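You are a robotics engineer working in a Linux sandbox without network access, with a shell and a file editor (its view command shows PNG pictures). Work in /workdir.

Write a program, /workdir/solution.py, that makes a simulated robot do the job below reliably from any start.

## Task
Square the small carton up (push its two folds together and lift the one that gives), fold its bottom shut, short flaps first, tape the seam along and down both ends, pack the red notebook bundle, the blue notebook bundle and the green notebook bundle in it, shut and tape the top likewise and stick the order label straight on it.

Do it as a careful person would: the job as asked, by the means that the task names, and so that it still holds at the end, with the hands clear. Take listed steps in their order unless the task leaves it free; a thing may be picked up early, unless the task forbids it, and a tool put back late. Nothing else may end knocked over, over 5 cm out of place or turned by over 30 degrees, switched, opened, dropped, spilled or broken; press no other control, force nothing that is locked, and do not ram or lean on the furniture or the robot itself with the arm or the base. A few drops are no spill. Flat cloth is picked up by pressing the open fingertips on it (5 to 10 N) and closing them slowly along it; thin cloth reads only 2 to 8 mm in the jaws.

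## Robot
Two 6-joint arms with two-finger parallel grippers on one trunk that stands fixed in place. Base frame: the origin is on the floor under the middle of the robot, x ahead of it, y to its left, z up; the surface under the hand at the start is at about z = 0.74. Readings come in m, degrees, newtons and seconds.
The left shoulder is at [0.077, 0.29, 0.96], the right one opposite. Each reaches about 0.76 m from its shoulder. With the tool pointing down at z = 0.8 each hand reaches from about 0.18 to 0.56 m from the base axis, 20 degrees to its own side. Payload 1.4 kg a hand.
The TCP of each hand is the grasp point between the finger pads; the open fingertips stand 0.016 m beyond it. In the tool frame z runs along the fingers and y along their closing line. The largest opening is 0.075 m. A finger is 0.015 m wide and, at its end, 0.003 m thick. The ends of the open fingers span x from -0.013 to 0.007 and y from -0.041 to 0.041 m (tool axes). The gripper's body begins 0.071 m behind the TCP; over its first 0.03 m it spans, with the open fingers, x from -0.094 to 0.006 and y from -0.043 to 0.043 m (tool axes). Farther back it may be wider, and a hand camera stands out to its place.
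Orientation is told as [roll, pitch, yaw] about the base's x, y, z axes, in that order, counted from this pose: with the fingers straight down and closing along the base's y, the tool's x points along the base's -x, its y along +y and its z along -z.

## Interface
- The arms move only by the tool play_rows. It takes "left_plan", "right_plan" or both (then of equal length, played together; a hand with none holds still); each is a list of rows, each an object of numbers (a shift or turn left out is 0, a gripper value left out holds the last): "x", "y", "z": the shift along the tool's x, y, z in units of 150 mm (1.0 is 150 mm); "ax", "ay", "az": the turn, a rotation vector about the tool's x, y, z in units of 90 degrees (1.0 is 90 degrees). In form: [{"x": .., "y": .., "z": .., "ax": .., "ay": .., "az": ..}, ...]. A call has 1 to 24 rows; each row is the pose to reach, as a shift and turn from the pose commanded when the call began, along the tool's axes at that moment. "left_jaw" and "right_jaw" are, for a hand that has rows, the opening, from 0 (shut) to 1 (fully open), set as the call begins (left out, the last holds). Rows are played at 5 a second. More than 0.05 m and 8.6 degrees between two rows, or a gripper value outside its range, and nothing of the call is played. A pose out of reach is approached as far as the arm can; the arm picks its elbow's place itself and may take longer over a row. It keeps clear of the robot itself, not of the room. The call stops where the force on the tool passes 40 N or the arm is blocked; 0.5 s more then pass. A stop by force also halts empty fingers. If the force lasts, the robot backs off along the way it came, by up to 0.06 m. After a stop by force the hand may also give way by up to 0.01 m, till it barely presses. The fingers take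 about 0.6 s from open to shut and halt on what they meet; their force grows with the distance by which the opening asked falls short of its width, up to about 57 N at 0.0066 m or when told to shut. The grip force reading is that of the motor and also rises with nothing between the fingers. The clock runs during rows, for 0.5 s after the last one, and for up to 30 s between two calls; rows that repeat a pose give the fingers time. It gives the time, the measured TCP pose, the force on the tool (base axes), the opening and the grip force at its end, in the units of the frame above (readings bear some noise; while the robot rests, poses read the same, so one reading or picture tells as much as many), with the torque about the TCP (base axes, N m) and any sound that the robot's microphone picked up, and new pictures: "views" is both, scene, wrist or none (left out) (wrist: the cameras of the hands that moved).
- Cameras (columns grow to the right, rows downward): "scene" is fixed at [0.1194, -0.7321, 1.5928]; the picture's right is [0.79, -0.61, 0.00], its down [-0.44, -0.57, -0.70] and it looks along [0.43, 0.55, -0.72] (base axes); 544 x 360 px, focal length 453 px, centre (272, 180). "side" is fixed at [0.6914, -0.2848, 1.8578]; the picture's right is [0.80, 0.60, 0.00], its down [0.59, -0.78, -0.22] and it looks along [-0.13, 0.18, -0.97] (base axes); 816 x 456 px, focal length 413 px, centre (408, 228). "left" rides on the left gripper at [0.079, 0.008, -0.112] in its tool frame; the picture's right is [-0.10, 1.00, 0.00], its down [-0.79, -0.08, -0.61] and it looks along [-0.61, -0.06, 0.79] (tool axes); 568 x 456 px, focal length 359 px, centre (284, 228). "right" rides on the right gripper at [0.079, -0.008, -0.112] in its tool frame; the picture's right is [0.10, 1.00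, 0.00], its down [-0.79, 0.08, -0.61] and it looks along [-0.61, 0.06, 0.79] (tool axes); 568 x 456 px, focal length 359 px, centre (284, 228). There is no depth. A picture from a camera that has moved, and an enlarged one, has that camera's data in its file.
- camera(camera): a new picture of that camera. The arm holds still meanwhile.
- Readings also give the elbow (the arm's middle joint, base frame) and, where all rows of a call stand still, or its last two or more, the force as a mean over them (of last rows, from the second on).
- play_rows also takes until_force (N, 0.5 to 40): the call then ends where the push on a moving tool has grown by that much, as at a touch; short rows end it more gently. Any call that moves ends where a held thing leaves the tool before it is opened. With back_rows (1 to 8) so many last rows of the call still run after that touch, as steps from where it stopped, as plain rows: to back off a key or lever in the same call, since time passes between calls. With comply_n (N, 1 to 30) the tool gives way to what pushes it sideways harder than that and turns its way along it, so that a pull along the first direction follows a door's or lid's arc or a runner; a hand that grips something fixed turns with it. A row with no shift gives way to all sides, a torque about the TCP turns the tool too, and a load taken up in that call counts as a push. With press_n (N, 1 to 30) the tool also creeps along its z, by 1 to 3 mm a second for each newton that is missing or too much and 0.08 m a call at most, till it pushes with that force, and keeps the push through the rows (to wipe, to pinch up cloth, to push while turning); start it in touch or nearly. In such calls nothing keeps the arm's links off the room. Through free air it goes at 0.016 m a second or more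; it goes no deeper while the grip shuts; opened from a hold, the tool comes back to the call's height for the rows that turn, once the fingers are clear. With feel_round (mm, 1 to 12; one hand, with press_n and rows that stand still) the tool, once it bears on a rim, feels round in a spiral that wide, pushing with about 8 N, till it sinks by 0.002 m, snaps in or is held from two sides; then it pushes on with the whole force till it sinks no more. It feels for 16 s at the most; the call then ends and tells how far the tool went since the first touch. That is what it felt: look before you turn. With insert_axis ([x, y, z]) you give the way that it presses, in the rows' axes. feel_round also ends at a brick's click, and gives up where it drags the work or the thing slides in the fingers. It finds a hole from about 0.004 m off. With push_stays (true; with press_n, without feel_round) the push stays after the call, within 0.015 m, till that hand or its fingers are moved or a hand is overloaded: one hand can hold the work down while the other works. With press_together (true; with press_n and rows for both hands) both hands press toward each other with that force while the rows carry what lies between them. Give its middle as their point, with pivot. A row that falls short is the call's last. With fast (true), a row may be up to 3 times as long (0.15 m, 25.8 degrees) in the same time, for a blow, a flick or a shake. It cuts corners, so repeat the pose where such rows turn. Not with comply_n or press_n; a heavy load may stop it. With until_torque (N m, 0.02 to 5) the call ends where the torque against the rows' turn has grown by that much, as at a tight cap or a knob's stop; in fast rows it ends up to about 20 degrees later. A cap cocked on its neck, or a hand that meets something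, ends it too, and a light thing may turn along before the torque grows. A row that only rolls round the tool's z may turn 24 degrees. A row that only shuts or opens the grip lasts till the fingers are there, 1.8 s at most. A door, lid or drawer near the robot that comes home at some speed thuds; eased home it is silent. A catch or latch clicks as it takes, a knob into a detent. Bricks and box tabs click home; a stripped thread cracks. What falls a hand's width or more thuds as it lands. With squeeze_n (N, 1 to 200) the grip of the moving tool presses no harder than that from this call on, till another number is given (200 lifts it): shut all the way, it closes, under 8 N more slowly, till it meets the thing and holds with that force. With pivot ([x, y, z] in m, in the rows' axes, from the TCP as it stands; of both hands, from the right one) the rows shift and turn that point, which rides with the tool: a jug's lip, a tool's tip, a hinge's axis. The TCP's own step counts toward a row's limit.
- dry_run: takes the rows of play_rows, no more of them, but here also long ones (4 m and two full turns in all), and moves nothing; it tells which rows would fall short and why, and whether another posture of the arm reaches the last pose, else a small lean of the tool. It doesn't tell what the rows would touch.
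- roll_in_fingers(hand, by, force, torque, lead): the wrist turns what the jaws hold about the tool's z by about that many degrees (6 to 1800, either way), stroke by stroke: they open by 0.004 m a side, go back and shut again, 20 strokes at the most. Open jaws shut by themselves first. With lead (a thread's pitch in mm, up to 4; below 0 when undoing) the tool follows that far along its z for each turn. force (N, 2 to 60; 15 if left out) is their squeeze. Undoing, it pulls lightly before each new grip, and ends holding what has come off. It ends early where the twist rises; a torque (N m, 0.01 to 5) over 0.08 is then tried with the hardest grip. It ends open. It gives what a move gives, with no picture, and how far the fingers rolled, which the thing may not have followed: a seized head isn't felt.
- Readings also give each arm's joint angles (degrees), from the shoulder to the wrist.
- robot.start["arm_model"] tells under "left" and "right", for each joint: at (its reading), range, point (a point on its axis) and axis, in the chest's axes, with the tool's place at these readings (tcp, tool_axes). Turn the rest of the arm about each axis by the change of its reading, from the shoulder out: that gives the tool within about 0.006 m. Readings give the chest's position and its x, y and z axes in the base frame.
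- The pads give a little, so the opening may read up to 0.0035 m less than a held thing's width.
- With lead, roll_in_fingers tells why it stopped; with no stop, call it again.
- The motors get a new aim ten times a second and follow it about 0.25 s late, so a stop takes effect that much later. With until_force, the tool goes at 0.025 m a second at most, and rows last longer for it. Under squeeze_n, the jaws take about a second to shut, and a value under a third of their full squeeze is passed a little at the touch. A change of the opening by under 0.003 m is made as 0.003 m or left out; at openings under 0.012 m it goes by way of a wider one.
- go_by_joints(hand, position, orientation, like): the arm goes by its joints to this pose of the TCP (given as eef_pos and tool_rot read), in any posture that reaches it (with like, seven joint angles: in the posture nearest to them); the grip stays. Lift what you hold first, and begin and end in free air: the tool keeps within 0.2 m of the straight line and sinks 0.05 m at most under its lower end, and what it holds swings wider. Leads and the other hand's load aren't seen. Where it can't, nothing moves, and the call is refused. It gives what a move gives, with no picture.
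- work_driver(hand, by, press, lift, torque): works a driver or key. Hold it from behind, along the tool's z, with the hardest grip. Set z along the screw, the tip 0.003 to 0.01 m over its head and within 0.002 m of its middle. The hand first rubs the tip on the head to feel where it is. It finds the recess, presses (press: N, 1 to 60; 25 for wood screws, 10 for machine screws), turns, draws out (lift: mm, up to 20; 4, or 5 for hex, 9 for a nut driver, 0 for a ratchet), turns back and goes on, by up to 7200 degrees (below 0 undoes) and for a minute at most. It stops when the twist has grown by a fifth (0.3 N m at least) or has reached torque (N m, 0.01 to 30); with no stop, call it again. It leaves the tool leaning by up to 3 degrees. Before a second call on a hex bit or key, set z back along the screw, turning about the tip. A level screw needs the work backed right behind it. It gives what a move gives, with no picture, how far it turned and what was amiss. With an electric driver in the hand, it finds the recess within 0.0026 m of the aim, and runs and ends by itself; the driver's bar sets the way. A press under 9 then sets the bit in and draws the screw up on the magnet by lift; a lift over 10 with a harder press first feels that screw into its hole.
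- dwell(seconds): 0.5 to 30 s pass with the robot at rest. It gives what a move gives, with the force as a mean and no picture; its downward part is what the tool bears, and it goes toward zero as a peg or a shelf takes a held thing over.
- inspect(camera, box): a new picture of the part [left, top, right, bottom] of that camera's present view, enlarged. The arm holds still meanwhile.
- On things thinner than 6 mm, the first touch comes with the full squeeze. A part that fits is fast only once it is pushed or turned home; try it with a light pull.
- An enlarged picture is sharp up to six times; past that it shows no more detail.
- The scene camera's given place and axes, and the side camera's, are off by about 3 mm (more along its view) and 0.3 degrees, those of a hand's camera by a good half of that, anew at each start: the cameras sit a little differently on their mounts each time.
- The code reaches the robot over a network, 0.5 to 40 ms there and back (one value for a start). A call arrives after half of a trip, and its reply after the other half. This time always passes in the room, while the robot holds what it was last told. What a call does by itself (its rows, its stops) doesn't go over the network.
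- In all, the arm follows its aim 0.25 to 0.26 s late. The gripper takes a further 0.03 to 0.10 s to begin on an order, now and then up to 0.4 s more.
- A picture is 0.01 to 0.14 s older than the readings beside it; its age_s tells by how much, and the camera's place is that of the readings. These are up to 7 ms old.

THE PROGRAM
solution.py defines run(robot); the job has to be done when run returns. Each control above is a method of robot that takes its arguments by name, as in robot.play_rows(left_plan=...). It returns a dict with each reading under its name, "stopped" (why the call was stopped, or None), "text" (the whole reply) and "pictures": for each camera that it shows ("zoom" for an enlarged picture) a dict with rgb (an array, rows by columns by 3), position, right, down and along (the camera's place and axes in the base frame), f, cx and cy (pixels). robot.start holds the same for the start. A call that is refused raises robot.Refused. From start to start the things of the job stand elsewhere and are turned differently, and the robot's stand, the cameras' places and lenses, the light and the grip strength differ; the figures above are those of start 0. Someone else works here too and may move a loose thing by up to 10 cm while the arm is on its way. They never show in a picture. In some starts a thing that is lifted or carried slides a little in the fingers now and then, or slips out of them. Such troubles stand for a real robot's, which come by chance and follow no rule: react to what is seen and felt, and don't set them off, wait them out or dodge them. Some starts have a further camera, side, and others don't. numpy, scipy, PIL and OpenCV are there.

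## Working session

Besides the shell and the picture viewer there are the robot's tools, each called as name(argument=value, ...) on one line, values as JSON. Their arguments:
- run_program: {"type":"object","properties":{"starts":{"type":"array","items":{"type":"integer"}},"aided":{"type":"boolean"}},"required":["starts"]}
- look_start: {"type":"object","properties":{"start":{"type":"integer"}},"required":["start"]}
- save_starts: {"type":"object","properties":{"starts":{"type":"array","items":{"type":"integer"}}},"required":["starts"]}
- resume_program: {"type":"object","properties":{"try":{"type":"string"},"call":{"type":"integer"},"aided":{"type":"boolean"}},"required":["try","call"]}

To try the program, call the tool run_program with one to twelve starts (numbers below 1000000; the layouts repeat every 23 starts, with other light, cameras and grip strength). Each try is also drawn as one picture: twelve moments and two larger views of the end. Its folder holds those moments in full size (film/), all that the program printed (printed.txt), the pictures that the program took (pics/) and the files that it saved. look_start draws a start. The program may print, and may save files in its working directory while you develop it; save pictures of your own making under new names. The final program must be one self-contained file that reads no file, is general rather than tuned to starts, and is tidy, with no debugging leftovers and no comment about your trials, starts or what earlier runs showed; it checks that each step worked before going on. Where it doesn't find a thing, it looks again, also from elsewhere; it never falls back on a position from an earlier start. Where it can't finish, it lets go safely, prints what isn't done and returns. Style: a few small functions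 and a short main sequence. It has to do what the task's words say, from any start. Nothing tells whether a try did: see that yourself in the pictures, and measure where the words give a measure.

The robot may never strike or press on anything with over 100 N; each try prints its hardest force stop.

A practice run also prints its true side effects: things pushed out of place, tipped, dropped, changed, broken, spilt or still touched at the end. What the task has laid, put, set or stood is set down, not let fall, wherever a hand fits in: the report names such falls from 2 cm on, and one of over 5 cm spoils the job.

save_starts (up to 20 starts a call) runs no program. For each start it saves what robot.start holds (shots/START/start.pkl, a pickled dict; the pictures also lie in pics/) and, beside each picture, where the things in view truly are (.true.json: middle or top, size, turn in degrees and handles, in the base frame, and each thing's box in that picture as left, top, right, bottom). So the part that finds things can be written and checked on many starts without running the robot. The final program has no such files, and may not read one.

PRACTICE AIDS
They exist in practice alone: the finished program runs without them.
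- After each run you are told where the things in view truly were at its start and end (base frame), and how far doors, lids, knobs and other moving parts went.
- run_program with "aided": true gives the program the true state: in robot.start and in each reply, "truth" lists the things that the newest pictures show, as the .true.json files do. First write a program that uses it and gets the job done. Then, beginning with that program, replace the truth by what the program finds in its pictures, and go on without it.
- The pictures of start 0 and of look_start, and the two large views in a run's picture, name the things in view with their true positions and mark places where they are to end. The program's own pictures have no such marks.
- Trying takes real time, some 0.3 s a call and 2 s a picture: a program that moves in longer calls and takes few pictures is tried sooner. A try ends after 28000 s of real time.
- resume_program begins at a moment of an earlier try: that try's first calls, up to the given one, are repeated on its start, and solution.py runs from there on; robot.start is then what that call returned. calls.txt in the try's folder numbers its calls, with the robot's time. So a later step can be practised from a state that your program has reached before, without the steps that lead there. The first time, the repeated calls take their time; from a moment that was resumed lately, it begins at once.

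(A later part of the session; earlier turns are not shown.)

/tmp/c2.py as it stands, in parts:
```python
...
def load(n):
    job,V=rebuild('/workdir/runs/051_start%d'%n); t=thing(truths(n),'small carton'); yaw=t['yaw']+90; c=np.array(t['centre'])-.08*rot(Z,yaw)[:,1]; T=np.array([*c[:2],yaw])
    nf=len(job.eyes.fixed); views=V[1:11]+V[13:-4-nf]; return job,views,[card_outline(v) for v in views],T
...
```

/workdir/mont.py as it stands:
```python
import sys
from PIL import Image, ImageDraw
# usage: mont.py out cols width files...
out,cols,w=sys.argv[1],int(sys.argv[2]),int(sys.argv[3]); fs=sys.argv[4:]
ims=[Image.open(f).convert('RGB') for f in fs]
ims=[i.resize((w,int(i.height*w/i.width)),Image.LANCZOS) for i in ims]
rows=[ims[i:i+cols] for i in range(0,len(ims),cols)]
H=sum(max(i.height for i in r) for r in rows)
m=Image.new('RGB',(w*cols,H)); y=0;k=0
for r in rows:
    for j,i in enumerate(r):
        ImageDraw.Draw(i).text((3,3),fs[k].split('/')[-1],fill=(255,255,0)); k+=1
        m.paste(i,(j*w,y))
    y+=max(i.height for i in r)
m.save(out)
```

```bash
cd /workdir && cat dev/fake2.py; for s in 104 105 107; do echo "#### $s"; sed -n '/== 3/,$p' runs/074_start$s/log.txt | cut -c1-200; done
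```

```text
"""kinematic stand-in for the dev solution.py: fake2.py start..."""
import sys,os,io,contextlib,traceback; sys.path.insert(0,'/workdir/dev')
import lib, numpy as np
S={'__name__':'sol'}; exec(compile(open('/workdir/solution.py').read(),'/workdir/solution.py','exec'),S)
globals().update({k:v for k,v in S.items() if k!='__name__'})
import base
def edges(parts): return np.vstack([((p[:,None]*t+p[None]*(1-t)).reshape(-1,3)) for p in parts for t in (0,.25,.5)])
class Fake:
    class Refused(Exception): pass
    def __init__(s,n):
        s.n=n; s.start=lib.start(n); s.start['truth']=lib.truths(n); s.a={h:Arm(h,s.start) for h in SIDE}; s.q={h:s.a[h].q for h in SIDE}; s.c={h:s.a[h].reading for h in SIDE}; s.w={h:.075 for h in SIDE}; s.t=0; s.warn={}
        if RESUME:
            j=loadjob(RESUME); s.q={h:j.hands[h].told_q for h in SIDE}; s.c={h:j.hands[h].told for h in SIDE}; s.w={h:j.hands[h].width for h in SIDE}; s.a={h:j.hands[h] for h in SIDE}
        s.shown=dict(s.q)
    def note(s,kind,v,extra=''):
        k=(kind,'>'.join(f.name for f in traceback.extract_stack() if 'solution' in f.filename and f.name not in ('run','body','go','play','both','<genexpr>','call','<listcomp>','swing')))
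        ln=[f.lineno for f in traceback.extract_stack() if 'solution' in f.filename and f.name==k[1].split('>')[-1]]
        if k not in s.warn or v>s.warn[k][0]: s.warn[k]=(v,ln,extra)
    def rep(s):
        r={k:v for k,v in s.start.items() if k!='arm_model'}; r['time']=s.t; r['stopped']=None; r['text']=''
        for h in SIDE:
            c=s.a[h].tool(s.shown[h]); r[h+'_eef_pos']=list(c.p); r[h+'_tool_rot']=list(base.to_rpy(c.R)); r[h+'_joint angles']=list(np.insert(s.shown[h],2,0)); r[h+'_width']=s.w[h]
        r['pictures']=dict(r['pictures'],zoom=r['pictures']['scene']); return r
    def play_rows(s,**kw):
        for h in SIDE:
            c0=s.c[h]
            if h+'_jaw' in kw: assert h+'_plan' in kw and 0<=kw[h+'_jaw']<=1; s.w[h]=kw[h+'_jaw']*0.075
            for w in kw.get(h+'_plan',[]):
                c=c0@Pose(np.array([w[k] for k in 'xyz'])*0.15,rot(np.array([w['a'+k] for k in 'xyz']),90)); assert c.steps_to(s.c[h],.05,8.6)<1,'row too long'; s.c[h]=c
        s.t+=.5+.2*len(kw.get('left_plan') or kw['right_plan']); return s.rep()
    def camera(s,**k): return s.rep()
    inspect=dwell=camera
play=Hands.play
def checked(self,orders,options):
    F=self.robot.r; job=S['JOB']
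    for rows in zip(*orders.values()):
        q={h:self[h].aim_q for h in SIDE}
        for arm,o in zip(orders,rows):
            q[arm.name]=o[1]; F.shown[arm.name]=o[1]-arm.error-arm.flex(o[1],o[0].push); a=norm(rotvec(arm.tool(o[1]).R.T@o[0].R))
            if a>4: F.note('relaxed '+arm.name,a,o[1].round())
            a=abs(o[1]-arm.error+arm.lead(o[1],o[0].push)-np.clip(o[1]-arm.error+arm.lead(o[1],o[0].push),*arm.limits.T)).max()
            if a>2: F.note('clipped '+arm.name,a,o[1].round())
        B={}
        for h in SIDE:
            k=type('K',(),{'chain':lambda _,q,a=self[h]:(lambda t,p,x:(t.p,t.R,p,x))(*a.chain(q))})(); w=options.get(h+'_jaw',F.w[h]/.075)*.075; B[h]=base.arm_balls(k,q[h],w)
            if self[h] in orders:
                g=base.box_gap(B[h],base.BODY).min()
                if g<.012: F.note('body '+h,-g*1e3)
                H=self[h].tool(q[h]).at(np.vstack([outline(p) for p in hand_parts(w)])); g=min(outside(H,block((0,.125),(y-.06,y+.06),(.89,1.0))).min() for y in (.3,-.3))
                if g<.015: F.note('armbase '+h,-g*1e3)
                g=(B[h][:,2]-B[h][:,3]).min()-.74
                if g<-.011: F.note('table '+h,-g*1e3)
                if (B[h][:,1]+B[h][:,3]).max()>.5: F.note('shelf',(B[h][:,1]+B[h][:,3]).max())
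                for nm,(P,C) in (S['obstacles'](job) if 'obstacles' in S else {}).items():
                    g=(outside(P.local(B[h][:,:3]),C)-B[h][:,3]).min()
                    if g<.004 and not (self[h].weight or {'pick','set_down'}&{f.name for f in traceback.extract_stack()}): F.note(nm+' '+h,-g*1e3)
        stack={f.name for f in traceback.extract_stack()}
        if norm(self.right.point)>.1:
            G=self.right.tool(q['right'])@Pose(FINGERTIP)@gun_grip(.19,20,180).inverse(); GB=np.c_[G.at(S['GUNB'][:,:3]),S['GUNB'][:,3]]
            g=base.ball_gap(GB,B['left'])
            if g<.015: F.note('gun left',-g*1e3)
            g=base.box_gap(GB,base.BODY).min()
            if g<.015: F.note('gun body',-g*1e3)
            g=G.at(np.vstack([GUN_ROLL,GUN_NOSE,GUN_HANDLE]))[:,2].min()-.74
            if g<.02: F.note('gun table',-g*1e3)
            if 'swing' in stack: B['right']=np.vstack([B['right'],GB])
        if 'swing' in stack and job.carton is not None and 'SHAPE' in S:
            for arm in orders:
                b=B[arm.name]; g=(outside(job.carton.local(b[:,:3]),S['SHAPE'])-b[:,3]).min()
                if g<.012: F.note('carton '+arm.name,-g*1e3)
        g=base.ball_gap(B['left'],B['right'])
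        if g<.012: F.note('arms',-g*1e3)
    return play(self,orders,options)
Hands.play=checked
if os.path.exists('/workdir/dev/stubs.py'): exec(open('/workdir/dev/stubs.py').read(),S)
for n in sys.argv[1:]:
    F=Fake(int(n)); out=io.StringIO()
    try:
        with contextlib.redirect_stdout(out): S['run'](F)
    except Exception as e: print('CRASH',repr(e),[(f.lineno,f.line[:80]) for f in traceback.extract_tb(e.__traceback__)][-3:])
    print('fake',n,'t=%.0f'%F.t,*[l for l in out.getvalue().split('\n') if os.environ.get('V') or 'FAILED' in l],sep='\n' if os.environ.get('V') else ' ')
    for k,v in F.warn.items(): print('   ',*k,'%.3g'%v[0],*v[1:])
#### 104
== 3 stand_upside_down 220
axle 0.2345 lw=88 [ 0.428 -0.261  0.825] (1.0, 0) l [ 0.392 -0.142  0.832] e[-2. -1. -0.] F[0. 9. 3.] r [ 0.397 -0.376  0.833] e[ 3. -1.  1.] F[ 1. -9. -3.]
65 lw=86 [ 0.309 -0.123  0.917] (3.0, 72) l [ 0.303 -0.002  0.95 ] e[-9.  1. -7.] F[-8.  8. -3.] r [ 0.314 -0.236  0.958] e[2. 1. 1.] F[-5. -5. -3.]
90 lw=83 [ 0.376 -0.123  0.876] (6.0, 90) l [ 0.378 -0.003  0.904] e[-16.  -1.  -6.] F[-9.  9.  1.] r [ 0.396 -0.236  0.91 ] e[2. 1. 0.] F[-5. -5.  2.]
  fit_carton 250s [ 0.379 -0.12   3.5   -5.5  ] 0.90
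  fit_carton 250s [ 0.41  -0.128  1.    -0.125] 0.57
  find_carton 250s (0.379 -0.120 3.5) skew -5.5 True true [ 0.378 -0.123  0.876] [4.0] lw=83
flaps 0.0024 0.0027 lw=83 [ 0.378 -0.124  0.876] (4.0, 90) l [ 0.373 -0.008  0.982] e[ 1.  3. -0.] F[ 1. -2.  1.] r [ 0.386 -0.231  0.981] e[ 0. -2. -1.] F[-1. -1.  1.]
down lw=89 [ 0.38  -0.052  0.877] (1.0, 90) l [0.381 0.063 0.982] e[1. 4. 2.] F[ 1. -1.  1.] r [ 0.38  -0.159  0.982] e[0. 0. 2.] F[3. 1. 3.]
  fit_carton 280s [ 0.383 -0.05  -1.    -0.125] 0.87
  find_carton 280s (0.383 -0.050 -1.0) skew -0.1 True true [ 0.381 -0.052  0.876] [1.0] lw=89
== 4 shut_flaps 280
short lbf=111 lw=89 rbf=113 [ 0.382 -0.053  0.876] (1.0, 90) l [ 0.388 -0.002  0.912] e[ 5. -3.  5.] F[-2. -0.  4.] r [ 0.387 -0.1    0.912] e[6. 0. 4.] F[0. 2. 4.]
down lbf=114 lw=88 rbf=114 [ 0.381 -0.053  0.876] (1.0, 90) l [0.47  0.012 0.939] e[ -8.   2. -14.] F[ 4. -1.  6.] r [ 0.472 -0.117  0.942] e[ -4.  -3. -12.] F[ 3. -2.  8.]
trap kbf=18 lbf=109 lw=88 rbf=109 [ 0.382 -0.052  0.876] (0.0, 90) l [0.466 0.013 0.94 ] e[-6. -3. -8.] F[ 4. -2.  8.] r [ 0.468 -0.12   0.941] e[-3. -1. -7.] F[3. 2. 8.]
trap kbf=37 lbf=100 lw=88 rbf=101 [ 0.38  -0.052  0.876] (0.0, 90) l [0.459 0.014 0.943] e[-5. -6. -0.] F[ 2. -2.  7.] r [ 0.46  -0.12   0.943] e[-1.  3. -0.] F[3. 2. 7.]
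trap kbf=53 ktf=-4 lbf=96 lw=87 rbf=94 [ 0.374 -0.052  0.876] (1.0, 90) l [0.453 0.018 0.939] e[-3. -8.  3.] F[ 1. -1.  9.] r [ 0.454 -0.122  0.94 ] e[0. 6. 3.] F[ 0.  4. 10.]
out kbf=49 lbf=87 lw=88 rbf=90 [ 0.369 -0.017  0.878] (-1.0, 90) l [0.458 0.078 0.949] e[ -8. -18.   7.] F[-1. -4. -2.] r [ 0.45  -0.115  0.942] e[-4. 13.  6.] F[1. 6. 9.]
pinch 0.0033 kbf=53 lbf=85 lw=87 rbf=90 [ 0.371 -0.036  0.883] (1.0, 90) l [0.465 0.093 0.946] e[-0. -2.  3.] F[ 0. -1. -2.] r [ 0.452 -0.139  0.938] e[-0. -0.  1.] F[-1.  2.  7.]
front kbf=55 fbf=90 ftf=3 lbf=90 lw=87 rbf=90 [ 0.389 -0.04   0.876] (-4.0, 90) l [ 0.358 -0.041  0.944] e[ -0. -21.  12.] F[ 0. -3. 12.] r [ 0.459 -0.142  0.937] e[ 7. -4. -0.] F[5. 1. 0.]
out kbf=30 fbf=90 ftf=3 lbf=90 lw=87 rbf=90 [ 0.389 -0.04   0.876] (-4.0, 90) l [ 0.358 -0.041  0.944] e[  0. -21.  12.] F[ 2. -3. 10.] r [ 0.461 -0.197  0.944] e[ 0.  2. -1.] F[ 3. -1. -0.]
shut kbf=90 fbf=90 ftf=3 lbf=90 lw=87 rbf=90 [ 0.389 -0.04   0.876] (-4.0, 90) l [ 0.358 -0.041  0.944] e[  0. -21.  12.] F[ 2. -4. 10.] r [ 0.407 -0.086  0.943] e[13.  4.  6.] F[ 1.  0. 12.]
  fit_carton 334s [ 0.393 -0.037 -5.75  -2.   ] 0.91
  find_carton 334s (0.393 -0.037 -5.8) skew -2.0 True true [ 0.39  -0.038  0.876] [-4.0] kbf=50 fbf=52 lbf=88 lw=87 rbf=88
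== 5 tape_bottom 334
turned kbf=50 fbf=52 lbf=88 lw=87 rbf=88 [ 0.432 -0.104  0.876] (45.0, 90) l [0.466 0.004 0.905] e[-1. -3. -1.] F[ 8. -3.  0.] r [ 0.455 -0.247  0.909] e[2. 0. 3.] F[-7.  2. -1.]
  fit_carton 357s [ 0.435 -0.104 44.    -1.375] 0.93
  find_carton 357s (0.435 -0.104 44.0) skew -1.4 True true [ 0.432 -0.104  0.876] [45.0] kbf=50 fbf=52 lbf=88 lw=87 rbf=88
  seek 362s tape gun (0.512 -0.673 15.1)
  NOTE 376 stopped in row 5 (right hand) the held thing left the tool; the commanded pose is now the measured one
FAILED Refused('row 1 steps farther than a row can; nothing moved') ['steps', 'tape_bottom', 'tape', 'tape_first_end', 'go', 'play', 'call', 'call', '_answer'] 54
#### 105
== 3 stand_upside_down 225
axle 0.2377 lw=88 [ 0.425 -0.262  0.825] (-2.0, 0) l [ 0.399 -0.142  0.835] e[ 0. -0.  3.] F[-1. 10.  1.] r [ 0.391 -0.38   0.836] e[ 3. -3.  4.] F[ 1. -9. -3.]
65 lw=88 [ 0.308 -0.118  0.923] (1.0, 74) l [0.304 0.002 0.956] e[-8.  4. -1.] F[-2.  4. -2.] r [ 0.313 -0.237  0.962] e[1. 0. 5.] F[-5. -5. -2.]
90 lw=88 [ 0.377 -0.121  0.876] (1.0, 90) l [ 0.381 -0.001  0.91 ] e[-12.   2.  -0.] F[-8.  6. -0.] r [ 0.391 -0.238  0.913] e[-3. -1.  3.] F[-6. -4. -1.]
  fit_carton 258s [ 0.381 -0.119  0.875 -1.875] 0.91
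  fit_carton 258s [ 0.427 -0.1   -3.     0.   ] 0.57
  find_carton 258s (0.381 -0.119 0.9) skew -1.9 True true [ 0.379 -0.12   0.876] [1.0] lw=88
flaps 0.0026 0.0026 lw=87 [ 0.379 -0.12   0.877] (1.0, 90) l [ 0.379 -0.005  0.982] e[-0.  4.  0.] F[ 1. -2.  1.] r [ 0.383 -0.232  0.983] e[ 1. -4.  1.] F[3. 1. 2.]
down lw=91 [ 0.381 -0.048  0.879] (-1.0, 90) l [0.383 0.065 0.985] e[3. 5. 5.] F[ 2. -1.  3.] r [ 0.38  -0.16   0.983] e[ 0. -0.  3.] F[ 0. -1.  2.]
  fit_carton 287s [ 0.383 -0.048 -2.25   1.25 ] 0.85
  find_carton 287s (0.383 -0.048 -2.3) skew 1.2 True true [ 0.381 -0.048  0.876] [-1.0] lw=90
== 4 shut_flaps 287
short lbf=114 lw=90 rbf=114 [ 0.381 -0.049  0.876] (-1.0, 90) l [0.388 0.003 0.912] e[3. 0. 5.] F[-1. -1.  4.] r [ 0.387 -0.098  0.911] e[6. 0. 4.] F[2. 1. 4.]
down lbf=110 lw=90 rbf=114 [ 0.383 -0.049  0.876] (-1.0, 90) l [0.475 0.015 0.944] e[ -5.   4. -10.] F[3. 1. 6.] r [ 0.472 -0.117  0.943] e[ -2.  -4. -10.] F[ 1. -2.  5.]
trap kbf=15 lbf=109 lw=89 rbf=109 [ 0.382 -0.046  0.876] (-3.0, 90) l [0.471 0.015 0.943] e[-4. -1. -5.] F[ 3. -0.  7.] r [ 0.468 -0.118  0.944] e[-1. -1. -4.] F[3. 1. 8.]
trap kbf=34 lbf=100 lw=88 rbf=101 [ 0.378 -0.044  0.876] (-3.0, 90) l [0.463 0.018 0.946] e[-2. -3.  3.] F[ 4. -2.  9.] r [ 0.462 -0.119  0.945] e[2. 3. 2.] F[5. 1. 8.]
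trap kbf=52 ktf=-4 lbf=95 lw=87 rbf=97 [ 0.375 -0.045  0.876] (-3.0, 90) l [0.457 0.02  0.942] e[-1. -6.  6.] F[ 1. -1.  9.] r [ 0.453 -0.121  0.94 ] e[0. 6. 4.] F[1. 4. 9.]
out kbf=48 lbf=91 lw=87 rbf=96 [ 0.362 -0.023  0.879] (-3.0, 89) l [0.451 0.065 0.955] e[-18. -31.  12.] F[ -3. -11.  -4.] r [ 0.44  -0.104  0.942] e[-12.  23.   6.] F[ 1.  7. 10.]
pinch 0.0036 kbf=57 lbf=86 lw=87 rbf=95 [ 0.364 -0.066  0.895] (9.0, 90) l [0.467 0.098 0.945] e[-2.  2.  2.] F[-0. -0. -3.] r [ 0.454 -0.139  0.94 ] e[ 4. -2.  3.] F[ 2. -1.  8.]
front kbf=60 fbf=9 lbf=89 lw=92 rbf=91 [ 0.403 -0.105  0.888] (7.0, 89) l [0.332 0.015 0.897] e[-27.  32. -35.] F[-4.  8.  9.] r [ 0.486 -0.167  0.942] e[ 36. -30.   5.] F[ 4. -6.  6.]
out kbf=33 fbf=7 lbf=86 lw=90 rbf=84 [ 0.393 -0.129  0.876] (-4.0, 90) l [0.323 0.022 0.879] e[-36.  39. -53.] F[0. 1. 2.] r [ 0.461 -0.197  0.954] e[4. 1. 9.] F[-5.  5.  1.]
shut kbf=14 ktf=6 fbf=10 lbf=78 lw=89 rbf=79 [ 0.374 -0.065  0.908] (-13.0, 90) l [0.309 0.035 0.865] e[-49.  51. -67.] F[-3.  2.  0.] r [ 0.443 -0.1    1.002] e[ 50. -12.  65.] F[ -0. -12.  30.]
  fit_carton 345s [  0.294  -0.168 -10.     -2.   ] 0.62
  NOTE 348 the right upper arm leant on something, up to 17 N 
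  fit_carton 348s [  0.264  -0.184 -54.     31.   ] 0.71
  find_carton 348s (0.383 -0.048 -2.3) skew 1.2 False true [ 0.267 -0.197  0.991] [-55.0] kbf=15 fbf=7 lbf=78 lw=89 rbf=80 rtf=-13
FAILED Failed('the carton does not stand as it should') ['steps', 'shut_flaps', 'expect_carton'] 921
#### 107
== 3 stand_upside_down 219
axle 0.2334 lw=87 [ 0.426 -0.255  0.825] (-3.0, 1) l [ 0.393 -0.14   0.831] e[-3. -3. -1.] F[-1. 10.  2.] r [ 0.384 -0.373  0.837] e[ 2. -1.  5.] F[-0. -7. -2.]
65 lw=89 [ 0.307 -0.117  0.925] (1.0, 76) l [0.305 0.001 0.956] e[-7.  4. -1.] F[-8.  8. -3.] r [ 0.31  -0.234  0.967] e[-2.  3. 10.] F[-6. -5. -2.]
90 lw=88 [ 0.377 -0.118  0.88 ] (2.0, 90) l [ 0.382 -0.002  0.91 ] e[-12.   0.  -0.] F[-8.  7. -0.] r [ 0.389 -0.235  0.916] e[-4.  2.  6.] F[-6. -3. -1.]
  fit_carton 252s [ 0.374 -0.122  0.5    0.25 ] 0.88
  fit_carton 252s [ 0.401 -0.12   0.     0.   ] 0.52
  find_carton 252s (0.374 -0.122 0.5) skew 0.2 True true [ 0.378 -0.117  0.876] [2.0] lw=88
flaps 0.0025 0.0025 lw=89 [ 0.379 -0.121  0.876] (2.0, 90) l [ 0.375 -0.01   0.988] e[2. 2. 6.] F[-1.  3.  1.] r [ 0.376 -0.233  0.982] e[ 0. -2. -0.] F[ 0. -0.  1.]
down lw=89 [ 0.385 -0.049  0.877] (1.0, 90) l [0.383 0.061 0.987] e[3. 2. 7.] F[ 4. -4.  5.] r [ 0.38  -0.161  0.981] e[ 0. -1.  1.] F[3. 0. 3.]
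  fit_carton 282s [ 0.383 -0.053  0.    -0.5  ] 0.89
  find_carton 282s (0.383 -0.053 0.0) skew -0.5 True true [ 0.387 -0.049  0.876] [1.0] lw=89
== 4 shut_flaps 282
short lbf=107 lw=88 rbf=109 [ 0.387 -0.048  0.876] (1.0, 90) l [ 0.386 -0.003  0.914] e[4. 0. 7.] F[-0. -2.  7.] r [ 0.387 -0.1    0.914] e[5. 4. 7.] F[-2.  3.  4.]
down lbf=114 lw=88 rbf=112 [ 0.386 -0.049  0.876] (1.0, 90) l [0.469 0.014 0.938] e[ -8.   5. -15.] F[2. 0. 7.] r [ 0.468 -0.116  0.938] e[ -9.  -1. -15.] F[ 5. -1.  4.]
trap kbf=19 lbf=110 lw=88 rbf=108 [ 0.385 -0.05   0.876] (1.0, 90) l [0.463 0.014 0.939] e[ -9.   0. -10.] F[ 4. -2.  8.] r [ 0.465 -0.118  0.938] e[ -7.   2. -10.] F[6. 2. 6.]
trap kbf=37 ktf=-3 lbf=102 lw=88 rbf=101 [ 0.382 -0.05   0.876] (1.0, 90) l [0.456 0.016 0.941] e[-6. -3. -3.] F[ 2. -2. 10.] r [ 0.457 -0.12   0.94 ] e[-5.  5. -4.] F[5. 2. 7.]
trap kbf=52 ktf=-5 lbf=97 lw=87 rbf=96 [ 0.373 -0.049  0.876] (2.0, 90) l [0.449 0.019 0.935] e[-7. -5. -1.] F[ 1. -2.  8.] r [ 0.451 -0.123  0.937] e[-4.  8.  1.] F[2. 3. 8.]
out kbf=47 lbf=85 lw=88 rbf=90 [ 0.368 -0.009  0.879] (-1.0, 90) l [0.456 0.085 0.949] e[-7. -9.  7.] F[-1. -2. -2.] r [ 0.447 -0.114  0.94 ] e[-9. 17.  4.] F[2. 4. 7.]
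pinch 0.0032 kbf=52 lbf=85 lw=87 rbf=89 [ 0.364 -0.038  0.887] (6.0, 90) l [0.461 0.094 0.948] e[-2.  0.  5.] F[ 0. -1. -2.] r [ 0.45  -0.138  0.935] e[-3.  2. -2.] F[1. 0. 5.]
front kbf=61 fbf=21 lbf=89 lw=92 rbf=91 [ 0.402 -0.099  0.88 ] (13.0, 89) l [0.327 0.018 0.892] e[-31.  41. -40.] F[-4.  6.  8.] r [ 0.491 -0.174  0.934] e[ 38. -34.  -3.] F[ 6. -6. -1.]
out kbf=38 fbf=12 lbf=87 lw=91 rbf=84 [ 0.404 -0.132  0.876] (-1.0, 90) l [0.326 0.016 0.883] e[-32.  39. -49.] F[0. 1. 2.] r [ 0.461 -0.197  0.949] e[-3.  3.  3.] F[ 1.  1. -0.]
shut kbf=16 fbf=12 lbf=80 lw=90 rbf=79 [ 0.377 -0.067  0.907] (-10.0, 90) l [0.312 0.032 0.866] e[-46.  55. -66.] F[-2.  2.  1.] r [ 0.443 -0.104  1.003] e[ 49. -11.  66.] F[  1. -10.  27.]
  NOTE 337 the right upper arm leant on something, up to 6 N 
  fit_carton 337s [  0.263  -0.173 -21.     19.75 ] 0.58
  NOTE 339 the right upper arm leant on something, up to 6 N 
  NOTE 340 the right upper arm leant on something, up to 19 N 
  fit_carton 340s [  0.238  -0.214 -72.    108.5  ] 0.73
  find_carton 340s (0.383 -0.053 0.0) skew -0.5 False true [ 0.283 -0.196  0.989] [-62.0] kbf=16 fbf=12 lbf=80 lw=89 rbf=80 rtf=-27
FAILED Failed('the carton does not stand as it should') ['steps', 'shut_flaps', 'expect_carton'] 921
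```

```bash
cd /workdir && cat > dev/h.py <<'E'
"""h.py run t0 t1 [names...] : history of a run"""
import sys,pickle,numpy as np
np.set_printoptions(precision=3,suppress=True,linewidth=200)
H=pickle.load(open('/workdir/runs/%s/hist.pkl'%sys.argv[1],'rb'))
for t,stack,T,r in H:
    if float(sys.argv[2])<=t<=float(sys.argv[3]):
        s='%.1f %s'%(t,'>'.join(n for n in stack[1:] if n not in('go','play','both','call','steps','g'))[-34:])
        for n in sys.argv[4:]:
            if n in 'lr': h={'l':'left','r':'right'}[n]; s+=' %s%s w%.4f F%s'%(n,np.array(r[h+'_eef_pos']),r[h+'_width'],np.round(r[h+'_force']))
            elif n=='h': s+=' '+' '.join(''.join(w[0] if w != 'back' else 'k' for w in x['name'].split()[2:]) + '=%d' % x['now'] for x in sorted(T, key=lambda x: x['name']) if 'now' in x and abs(x['now']) > 2.9 and 'right wall' not in x['name'] and 'back wall' not in x['name'])
            else:
                for x in T:
                    if x['name'].endswith(n): s+=' | %s y%s t%s'%(np.array(x['centre']),x.get('yaw'),x.get('tilt'))
        print(s,r.get('heard') or '')
E
python3 dev/h.py 074_start104 360 400 r gun; ls -la --time-style=full-iso runs/074_start10*/log.txt runs/074_start10*/state_0.pkl runs/073_start10*/log.txt runs/073_start10*/state_0.pkl | awk '{print $7,$9}'; sed -n '/== 3/,$p' runs/074_start106/log.txt | cut -c1-200
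```

```text
361.8 find_gun>seek>look_down>look>swing r[ 0.309 -0.585  1.029] w0.0000 F[-0.  1.  0.] | [ 0.357 -0.651  0.769] y17.0 t0 
366.4 tape>bring_gun>take_gun>pick>swing r[ 0.315 -0.688  0.89 ] w0.0750 F[0. 0. 1.] | [ 0.357 -0.651  0.769] y17.0 t0 
367.5 ottom>tape>bring_gun>take_gun>pick r[ 0.315 -0.69   0.821] w0.0750 F[ 1. -0.  1.] | [ 0.357 -0.651  0.769] y17.0 t0 
368.2 ape>bring_gun>take_gun>pick>settle r[ 0.315 -0.689  0.817] w0.0750 F[ 1. -4.  1.] | [ 0.357 -0.651  0.769] y17.0 t0 
369.2 ottom>tape>bring_gun>take_gun>pick r[ 0.315 -0.688  0.768] w0.0750 F[ 0. -0.  2.] | [ 0.357 -0.651  0.769] y17.0 t0 
370.0 ape>bring_gun>take_gun>pick>settle r[ 0.314 -0.686  0.764] w0.0750 F[0. 0. 1.] | [ 0.357 -0.651  0.769] y17.0 t0 
370.7 ape>bring_gun>take_gun>pick>settle r[ 0.314 -0.686  0.764] w0.0750 F[-1.  6.  1.] | [ 0.357 -0.651  0.769] y17.0 t0 
371.4 ape>bring_gun>take_gun>pick>settle r[ 0.313 -0.687  0.763] w0.0750 F[-1.  4. -0.] | [ 0.357 -0.651  0.769] y17.0 t0 
373.2 >tape>bring_gun>take_gun>pick>grip r[ 0.314 -0.687  0.763] w0.0219 F[-0.  4.  1.] | [ 0.357 -0.65   0.769] y16.0 t0 
374.3 ape_bottom>tape>bring_gun>take_gun r[ 0.317 -0.691  0.805] w0.0219 F[-0.  0. -6.] | [ 0.36  -0.654  0.809] y16.0 t1 
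376.2 tape_bottom>tape>bring_gun r[ 0.324 -0.684  0.953] w0.0000 F[ 0.  0. -0.] | [ 0.345 -0.698  0.769] y17.0 t0 
376.9 tape_bottom>tape>bring_gun r[ 0.324 -0.686  0.977] w0.0000 F[-2.  6. -3.] | [ 0.345 -0.698  0.769] y17.0 t0 
382.3 tape_bottom>tape>bring_gun>swing r[ 0.455 -0.534  1.071] w0.0000 F[-2.  3. -4.] | [ 0.345 -0.698  0.769] y17.0 t0 
387.7 tape_bottom>tape>bring_gun>swing r[ 0.518 -0.376  1.163] w0.0000 F[-4.  2. -5.] 
389.4 tape_bottom>tape>bring_gun>swing r[ 0.526 -0.331  1.2  ] w0.0000 F[ 4. -4.  4.] 
391.1 e_bottom>tape>tape_first_end>swing r[ 0.526 -0.331  1.2  ] w0.0000 F[ 3. -2.  2.] 
391.9 _bottom>tape>tape_first_end>settle r[ 0.526 -0.331  1.2  ] w0.0000 F[ 3. -2.  2.] 
392.6 _bottom>tape>tape_first_end>settle r[ 0.526 -0.331  1.2  ] w0.0000 F[ 4. -3.  2.] 
393.3 _bottom>tape>tape_first_end>settle r[ 0.526 -0.331  1.2  ] w0.0000 F[ 3. -1.  2.] 
396.2 tape_bottom>tape>tape_first_end r[ 0.526 -0.331  1.2  ] w0.0000 F[ 2. -3.  2.] 
08:07:47.440115875 runs/073_start100/log.txt
08:05:03.963247217 runs/073_start100/state_0.pkl
08:08:33.145631986 runs/073_start101/log.txt
08:05:05.237347078 runs/073_start101/state_0.pkl
08:07:55.662467506 runs/073_start102/log.txt
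08:05:05.552714314 runs/073_start102/state_0.pkl
08:08:06.088972134 runs/073_start103/log.txt
08:05:04.638992220 runs/073_start103/state_0.pkl
08:15:01.317751950 runs/074_start104/log.txt
08:09:27.402613884 runs/074_start104/state_0.pkl
08:14:55.829751719 runs/074_start105/log.txt
08:09:28.376784110 runs/074_start105/state_0.pkl
08:12:45.297746213 runs/074_start106/log.txt
08:09:28.780830279 runs/074_start106/state_0.pkl
08:14:44.309751233 runs/074_start107/log.txt
08:09:27.795836915 runs/074_start107/state_0.pkl
== 3 stand_upside_down 194
axle 0.2345 lw=87 [ 0.478 -0.261  0.825] (-1.0, 1) l [ 0.444 -0.143  0.833] e[-1. -1.  1.] F[-1.  9.  2.] r [ 0.439 -0.377  0.836] e[ 0. -1.  4.] F[  2. -10.  -3.]
65 lw=87 [ 0.351 -0.124  0.921] (1.0, 89) l [0.359 0.001 0.952] e[-6.  3. -5.] F[-7.  8. -3.] r [ 0.359 -0.235  0.975] e[-7.  3. 17.] F[-7. -3. -3.]
90 lw=84 [ 0.426 -0.123  0.877] (4.0, 88) l [ 0.435 -0.002  0.908] e[-12.   1.  -2.] F[-4.  5.  1.] r [ 0.44  -0.237  0.922] e[-7.  0. 12.] F[-8. -3. -2.]
  fit_carton 228s [ 0.426 -0.12   2.25  -5.   ] 0.79
  fit_carton 228s [  0.429  -0.109 -48.      0.75 ] 0.56
  fit_carton 231s [ 0.427 -0.12   2.25  -4.375] 0.77
  fit_carton 231s [ 0.426 -0.135 12.25  -3.875] 0.55
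  find_carton 231s (0.476 -0.260 -1.5) skew -0.5 False true [ 0.426 -0.122  0.874] [3.0] lw=84
FAILED Failed('the carton does not stand as it should') ['steps', 'stand_upside_down', 'tip_over', 'expect_carton'] 921
```

```bash
cd /workdir && ls runs/074_start104 runs/074_start104/film; python3 - <<'E'
import pickle
H=pickle.load(open('/workdir/runs/074_start104/hist.pkl','rb'))
for t,s,T,r in H:
    if 373<t<377.5:
        print(t,[x for x in T if 'gun' in x['name']], r['right_grasp_force'], r['right_wrist_torque'], r['right_tool_rot'])
E
tail -12 runs/074_start104/calls.txt | cut -c1-200; python3 mont.py /tmp/m.png 2 816 $(ls runs/074_start104/film/*.png | tail -2)
```

```text
runs/074_start104:
calls.txt
film
film.png
hist.pkl
log.txt
pics
printed.txt
solution.py
state_0.pkl
state_1.pkl
state_2.pkl
state_3.pkl
state_4.pkl
state_5.pkl
state_end.pkl
state_slid.pkl
state_turned0.pkl

runs/074_start104/film:
00_0s.png
01_28s.png
02_50s.png
03_80s.png
04_97s.png
05_124s.png
06_154s.png
07_193s.png
08_229s.png
09_285s.png
10_337s.png
11_396s.png
373.2 [{'name': 'red tape gun', 'centre': [0.357, -0.65, 0.769], 'size': [0.307, 0.125, 0.058], 'yaw': 16.0, 'tilt': 0, 'foot_top_z': [0.74, 0.798], 'handles': [[0.272, -0.692, 0.769]]}] 59.9 [-0.03, -0.12, 0.05] [0.9, 19.6, -165.9]
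374.3 [{'name': 'red tape gun', 'centre': [0.36, -0.654, 0.809], 'size': [0.307, 0.125, 0.058], 'yaw': 16.0, 'tilt': 1, 'foot_top_z': [0.778, 0.841], 'handles': [[0.275, -0.697, 0.809]]}] 59.5 [-0.25, 0.3, 0.03] [2.0, 20.4, -165.6]
376.2 [{'name': 'red tape gun', 'centre': [0.345, -0.698, 0.769], 'size': [0.307, 0.125, 0.058], 'yaw': 17.0, 'tilt': 0, 'foot_top_z': [0.74, 0.798], 'handles': [[0.261, -0.742, 0.769]]}] 46.0 [0.01, -0.02, 0.0] [3.1, 24.5, -164.9]
376.9 [{'name': 'red tape gun', 'centre': [0.345, -0.698, 0.769], 'size': [0.307, 0.125, 0.058], 'yaw': 17.0, 'tilt': 0, 'foot_top_z': [0.74, 0.798], 'handles': [[0.261, -0.742, 0.769]]}] 46.1 [-0.08, 0.0, 0.02] [3.2, 24.7, -165.1]
242 373.2 s play_rows
243 374.3 s play_rows
244 376.2 s play_rows
245 376.9 s play_rows
246 382.3 s play_rows
247 387.7 s play_rows
248 389.4 s play_rows
249 391.1 s play_rows
250 391.9 s play_rows
251 392.6 s play_rows
252 393.3 s play_rows
253 396.2 s play_rows
```

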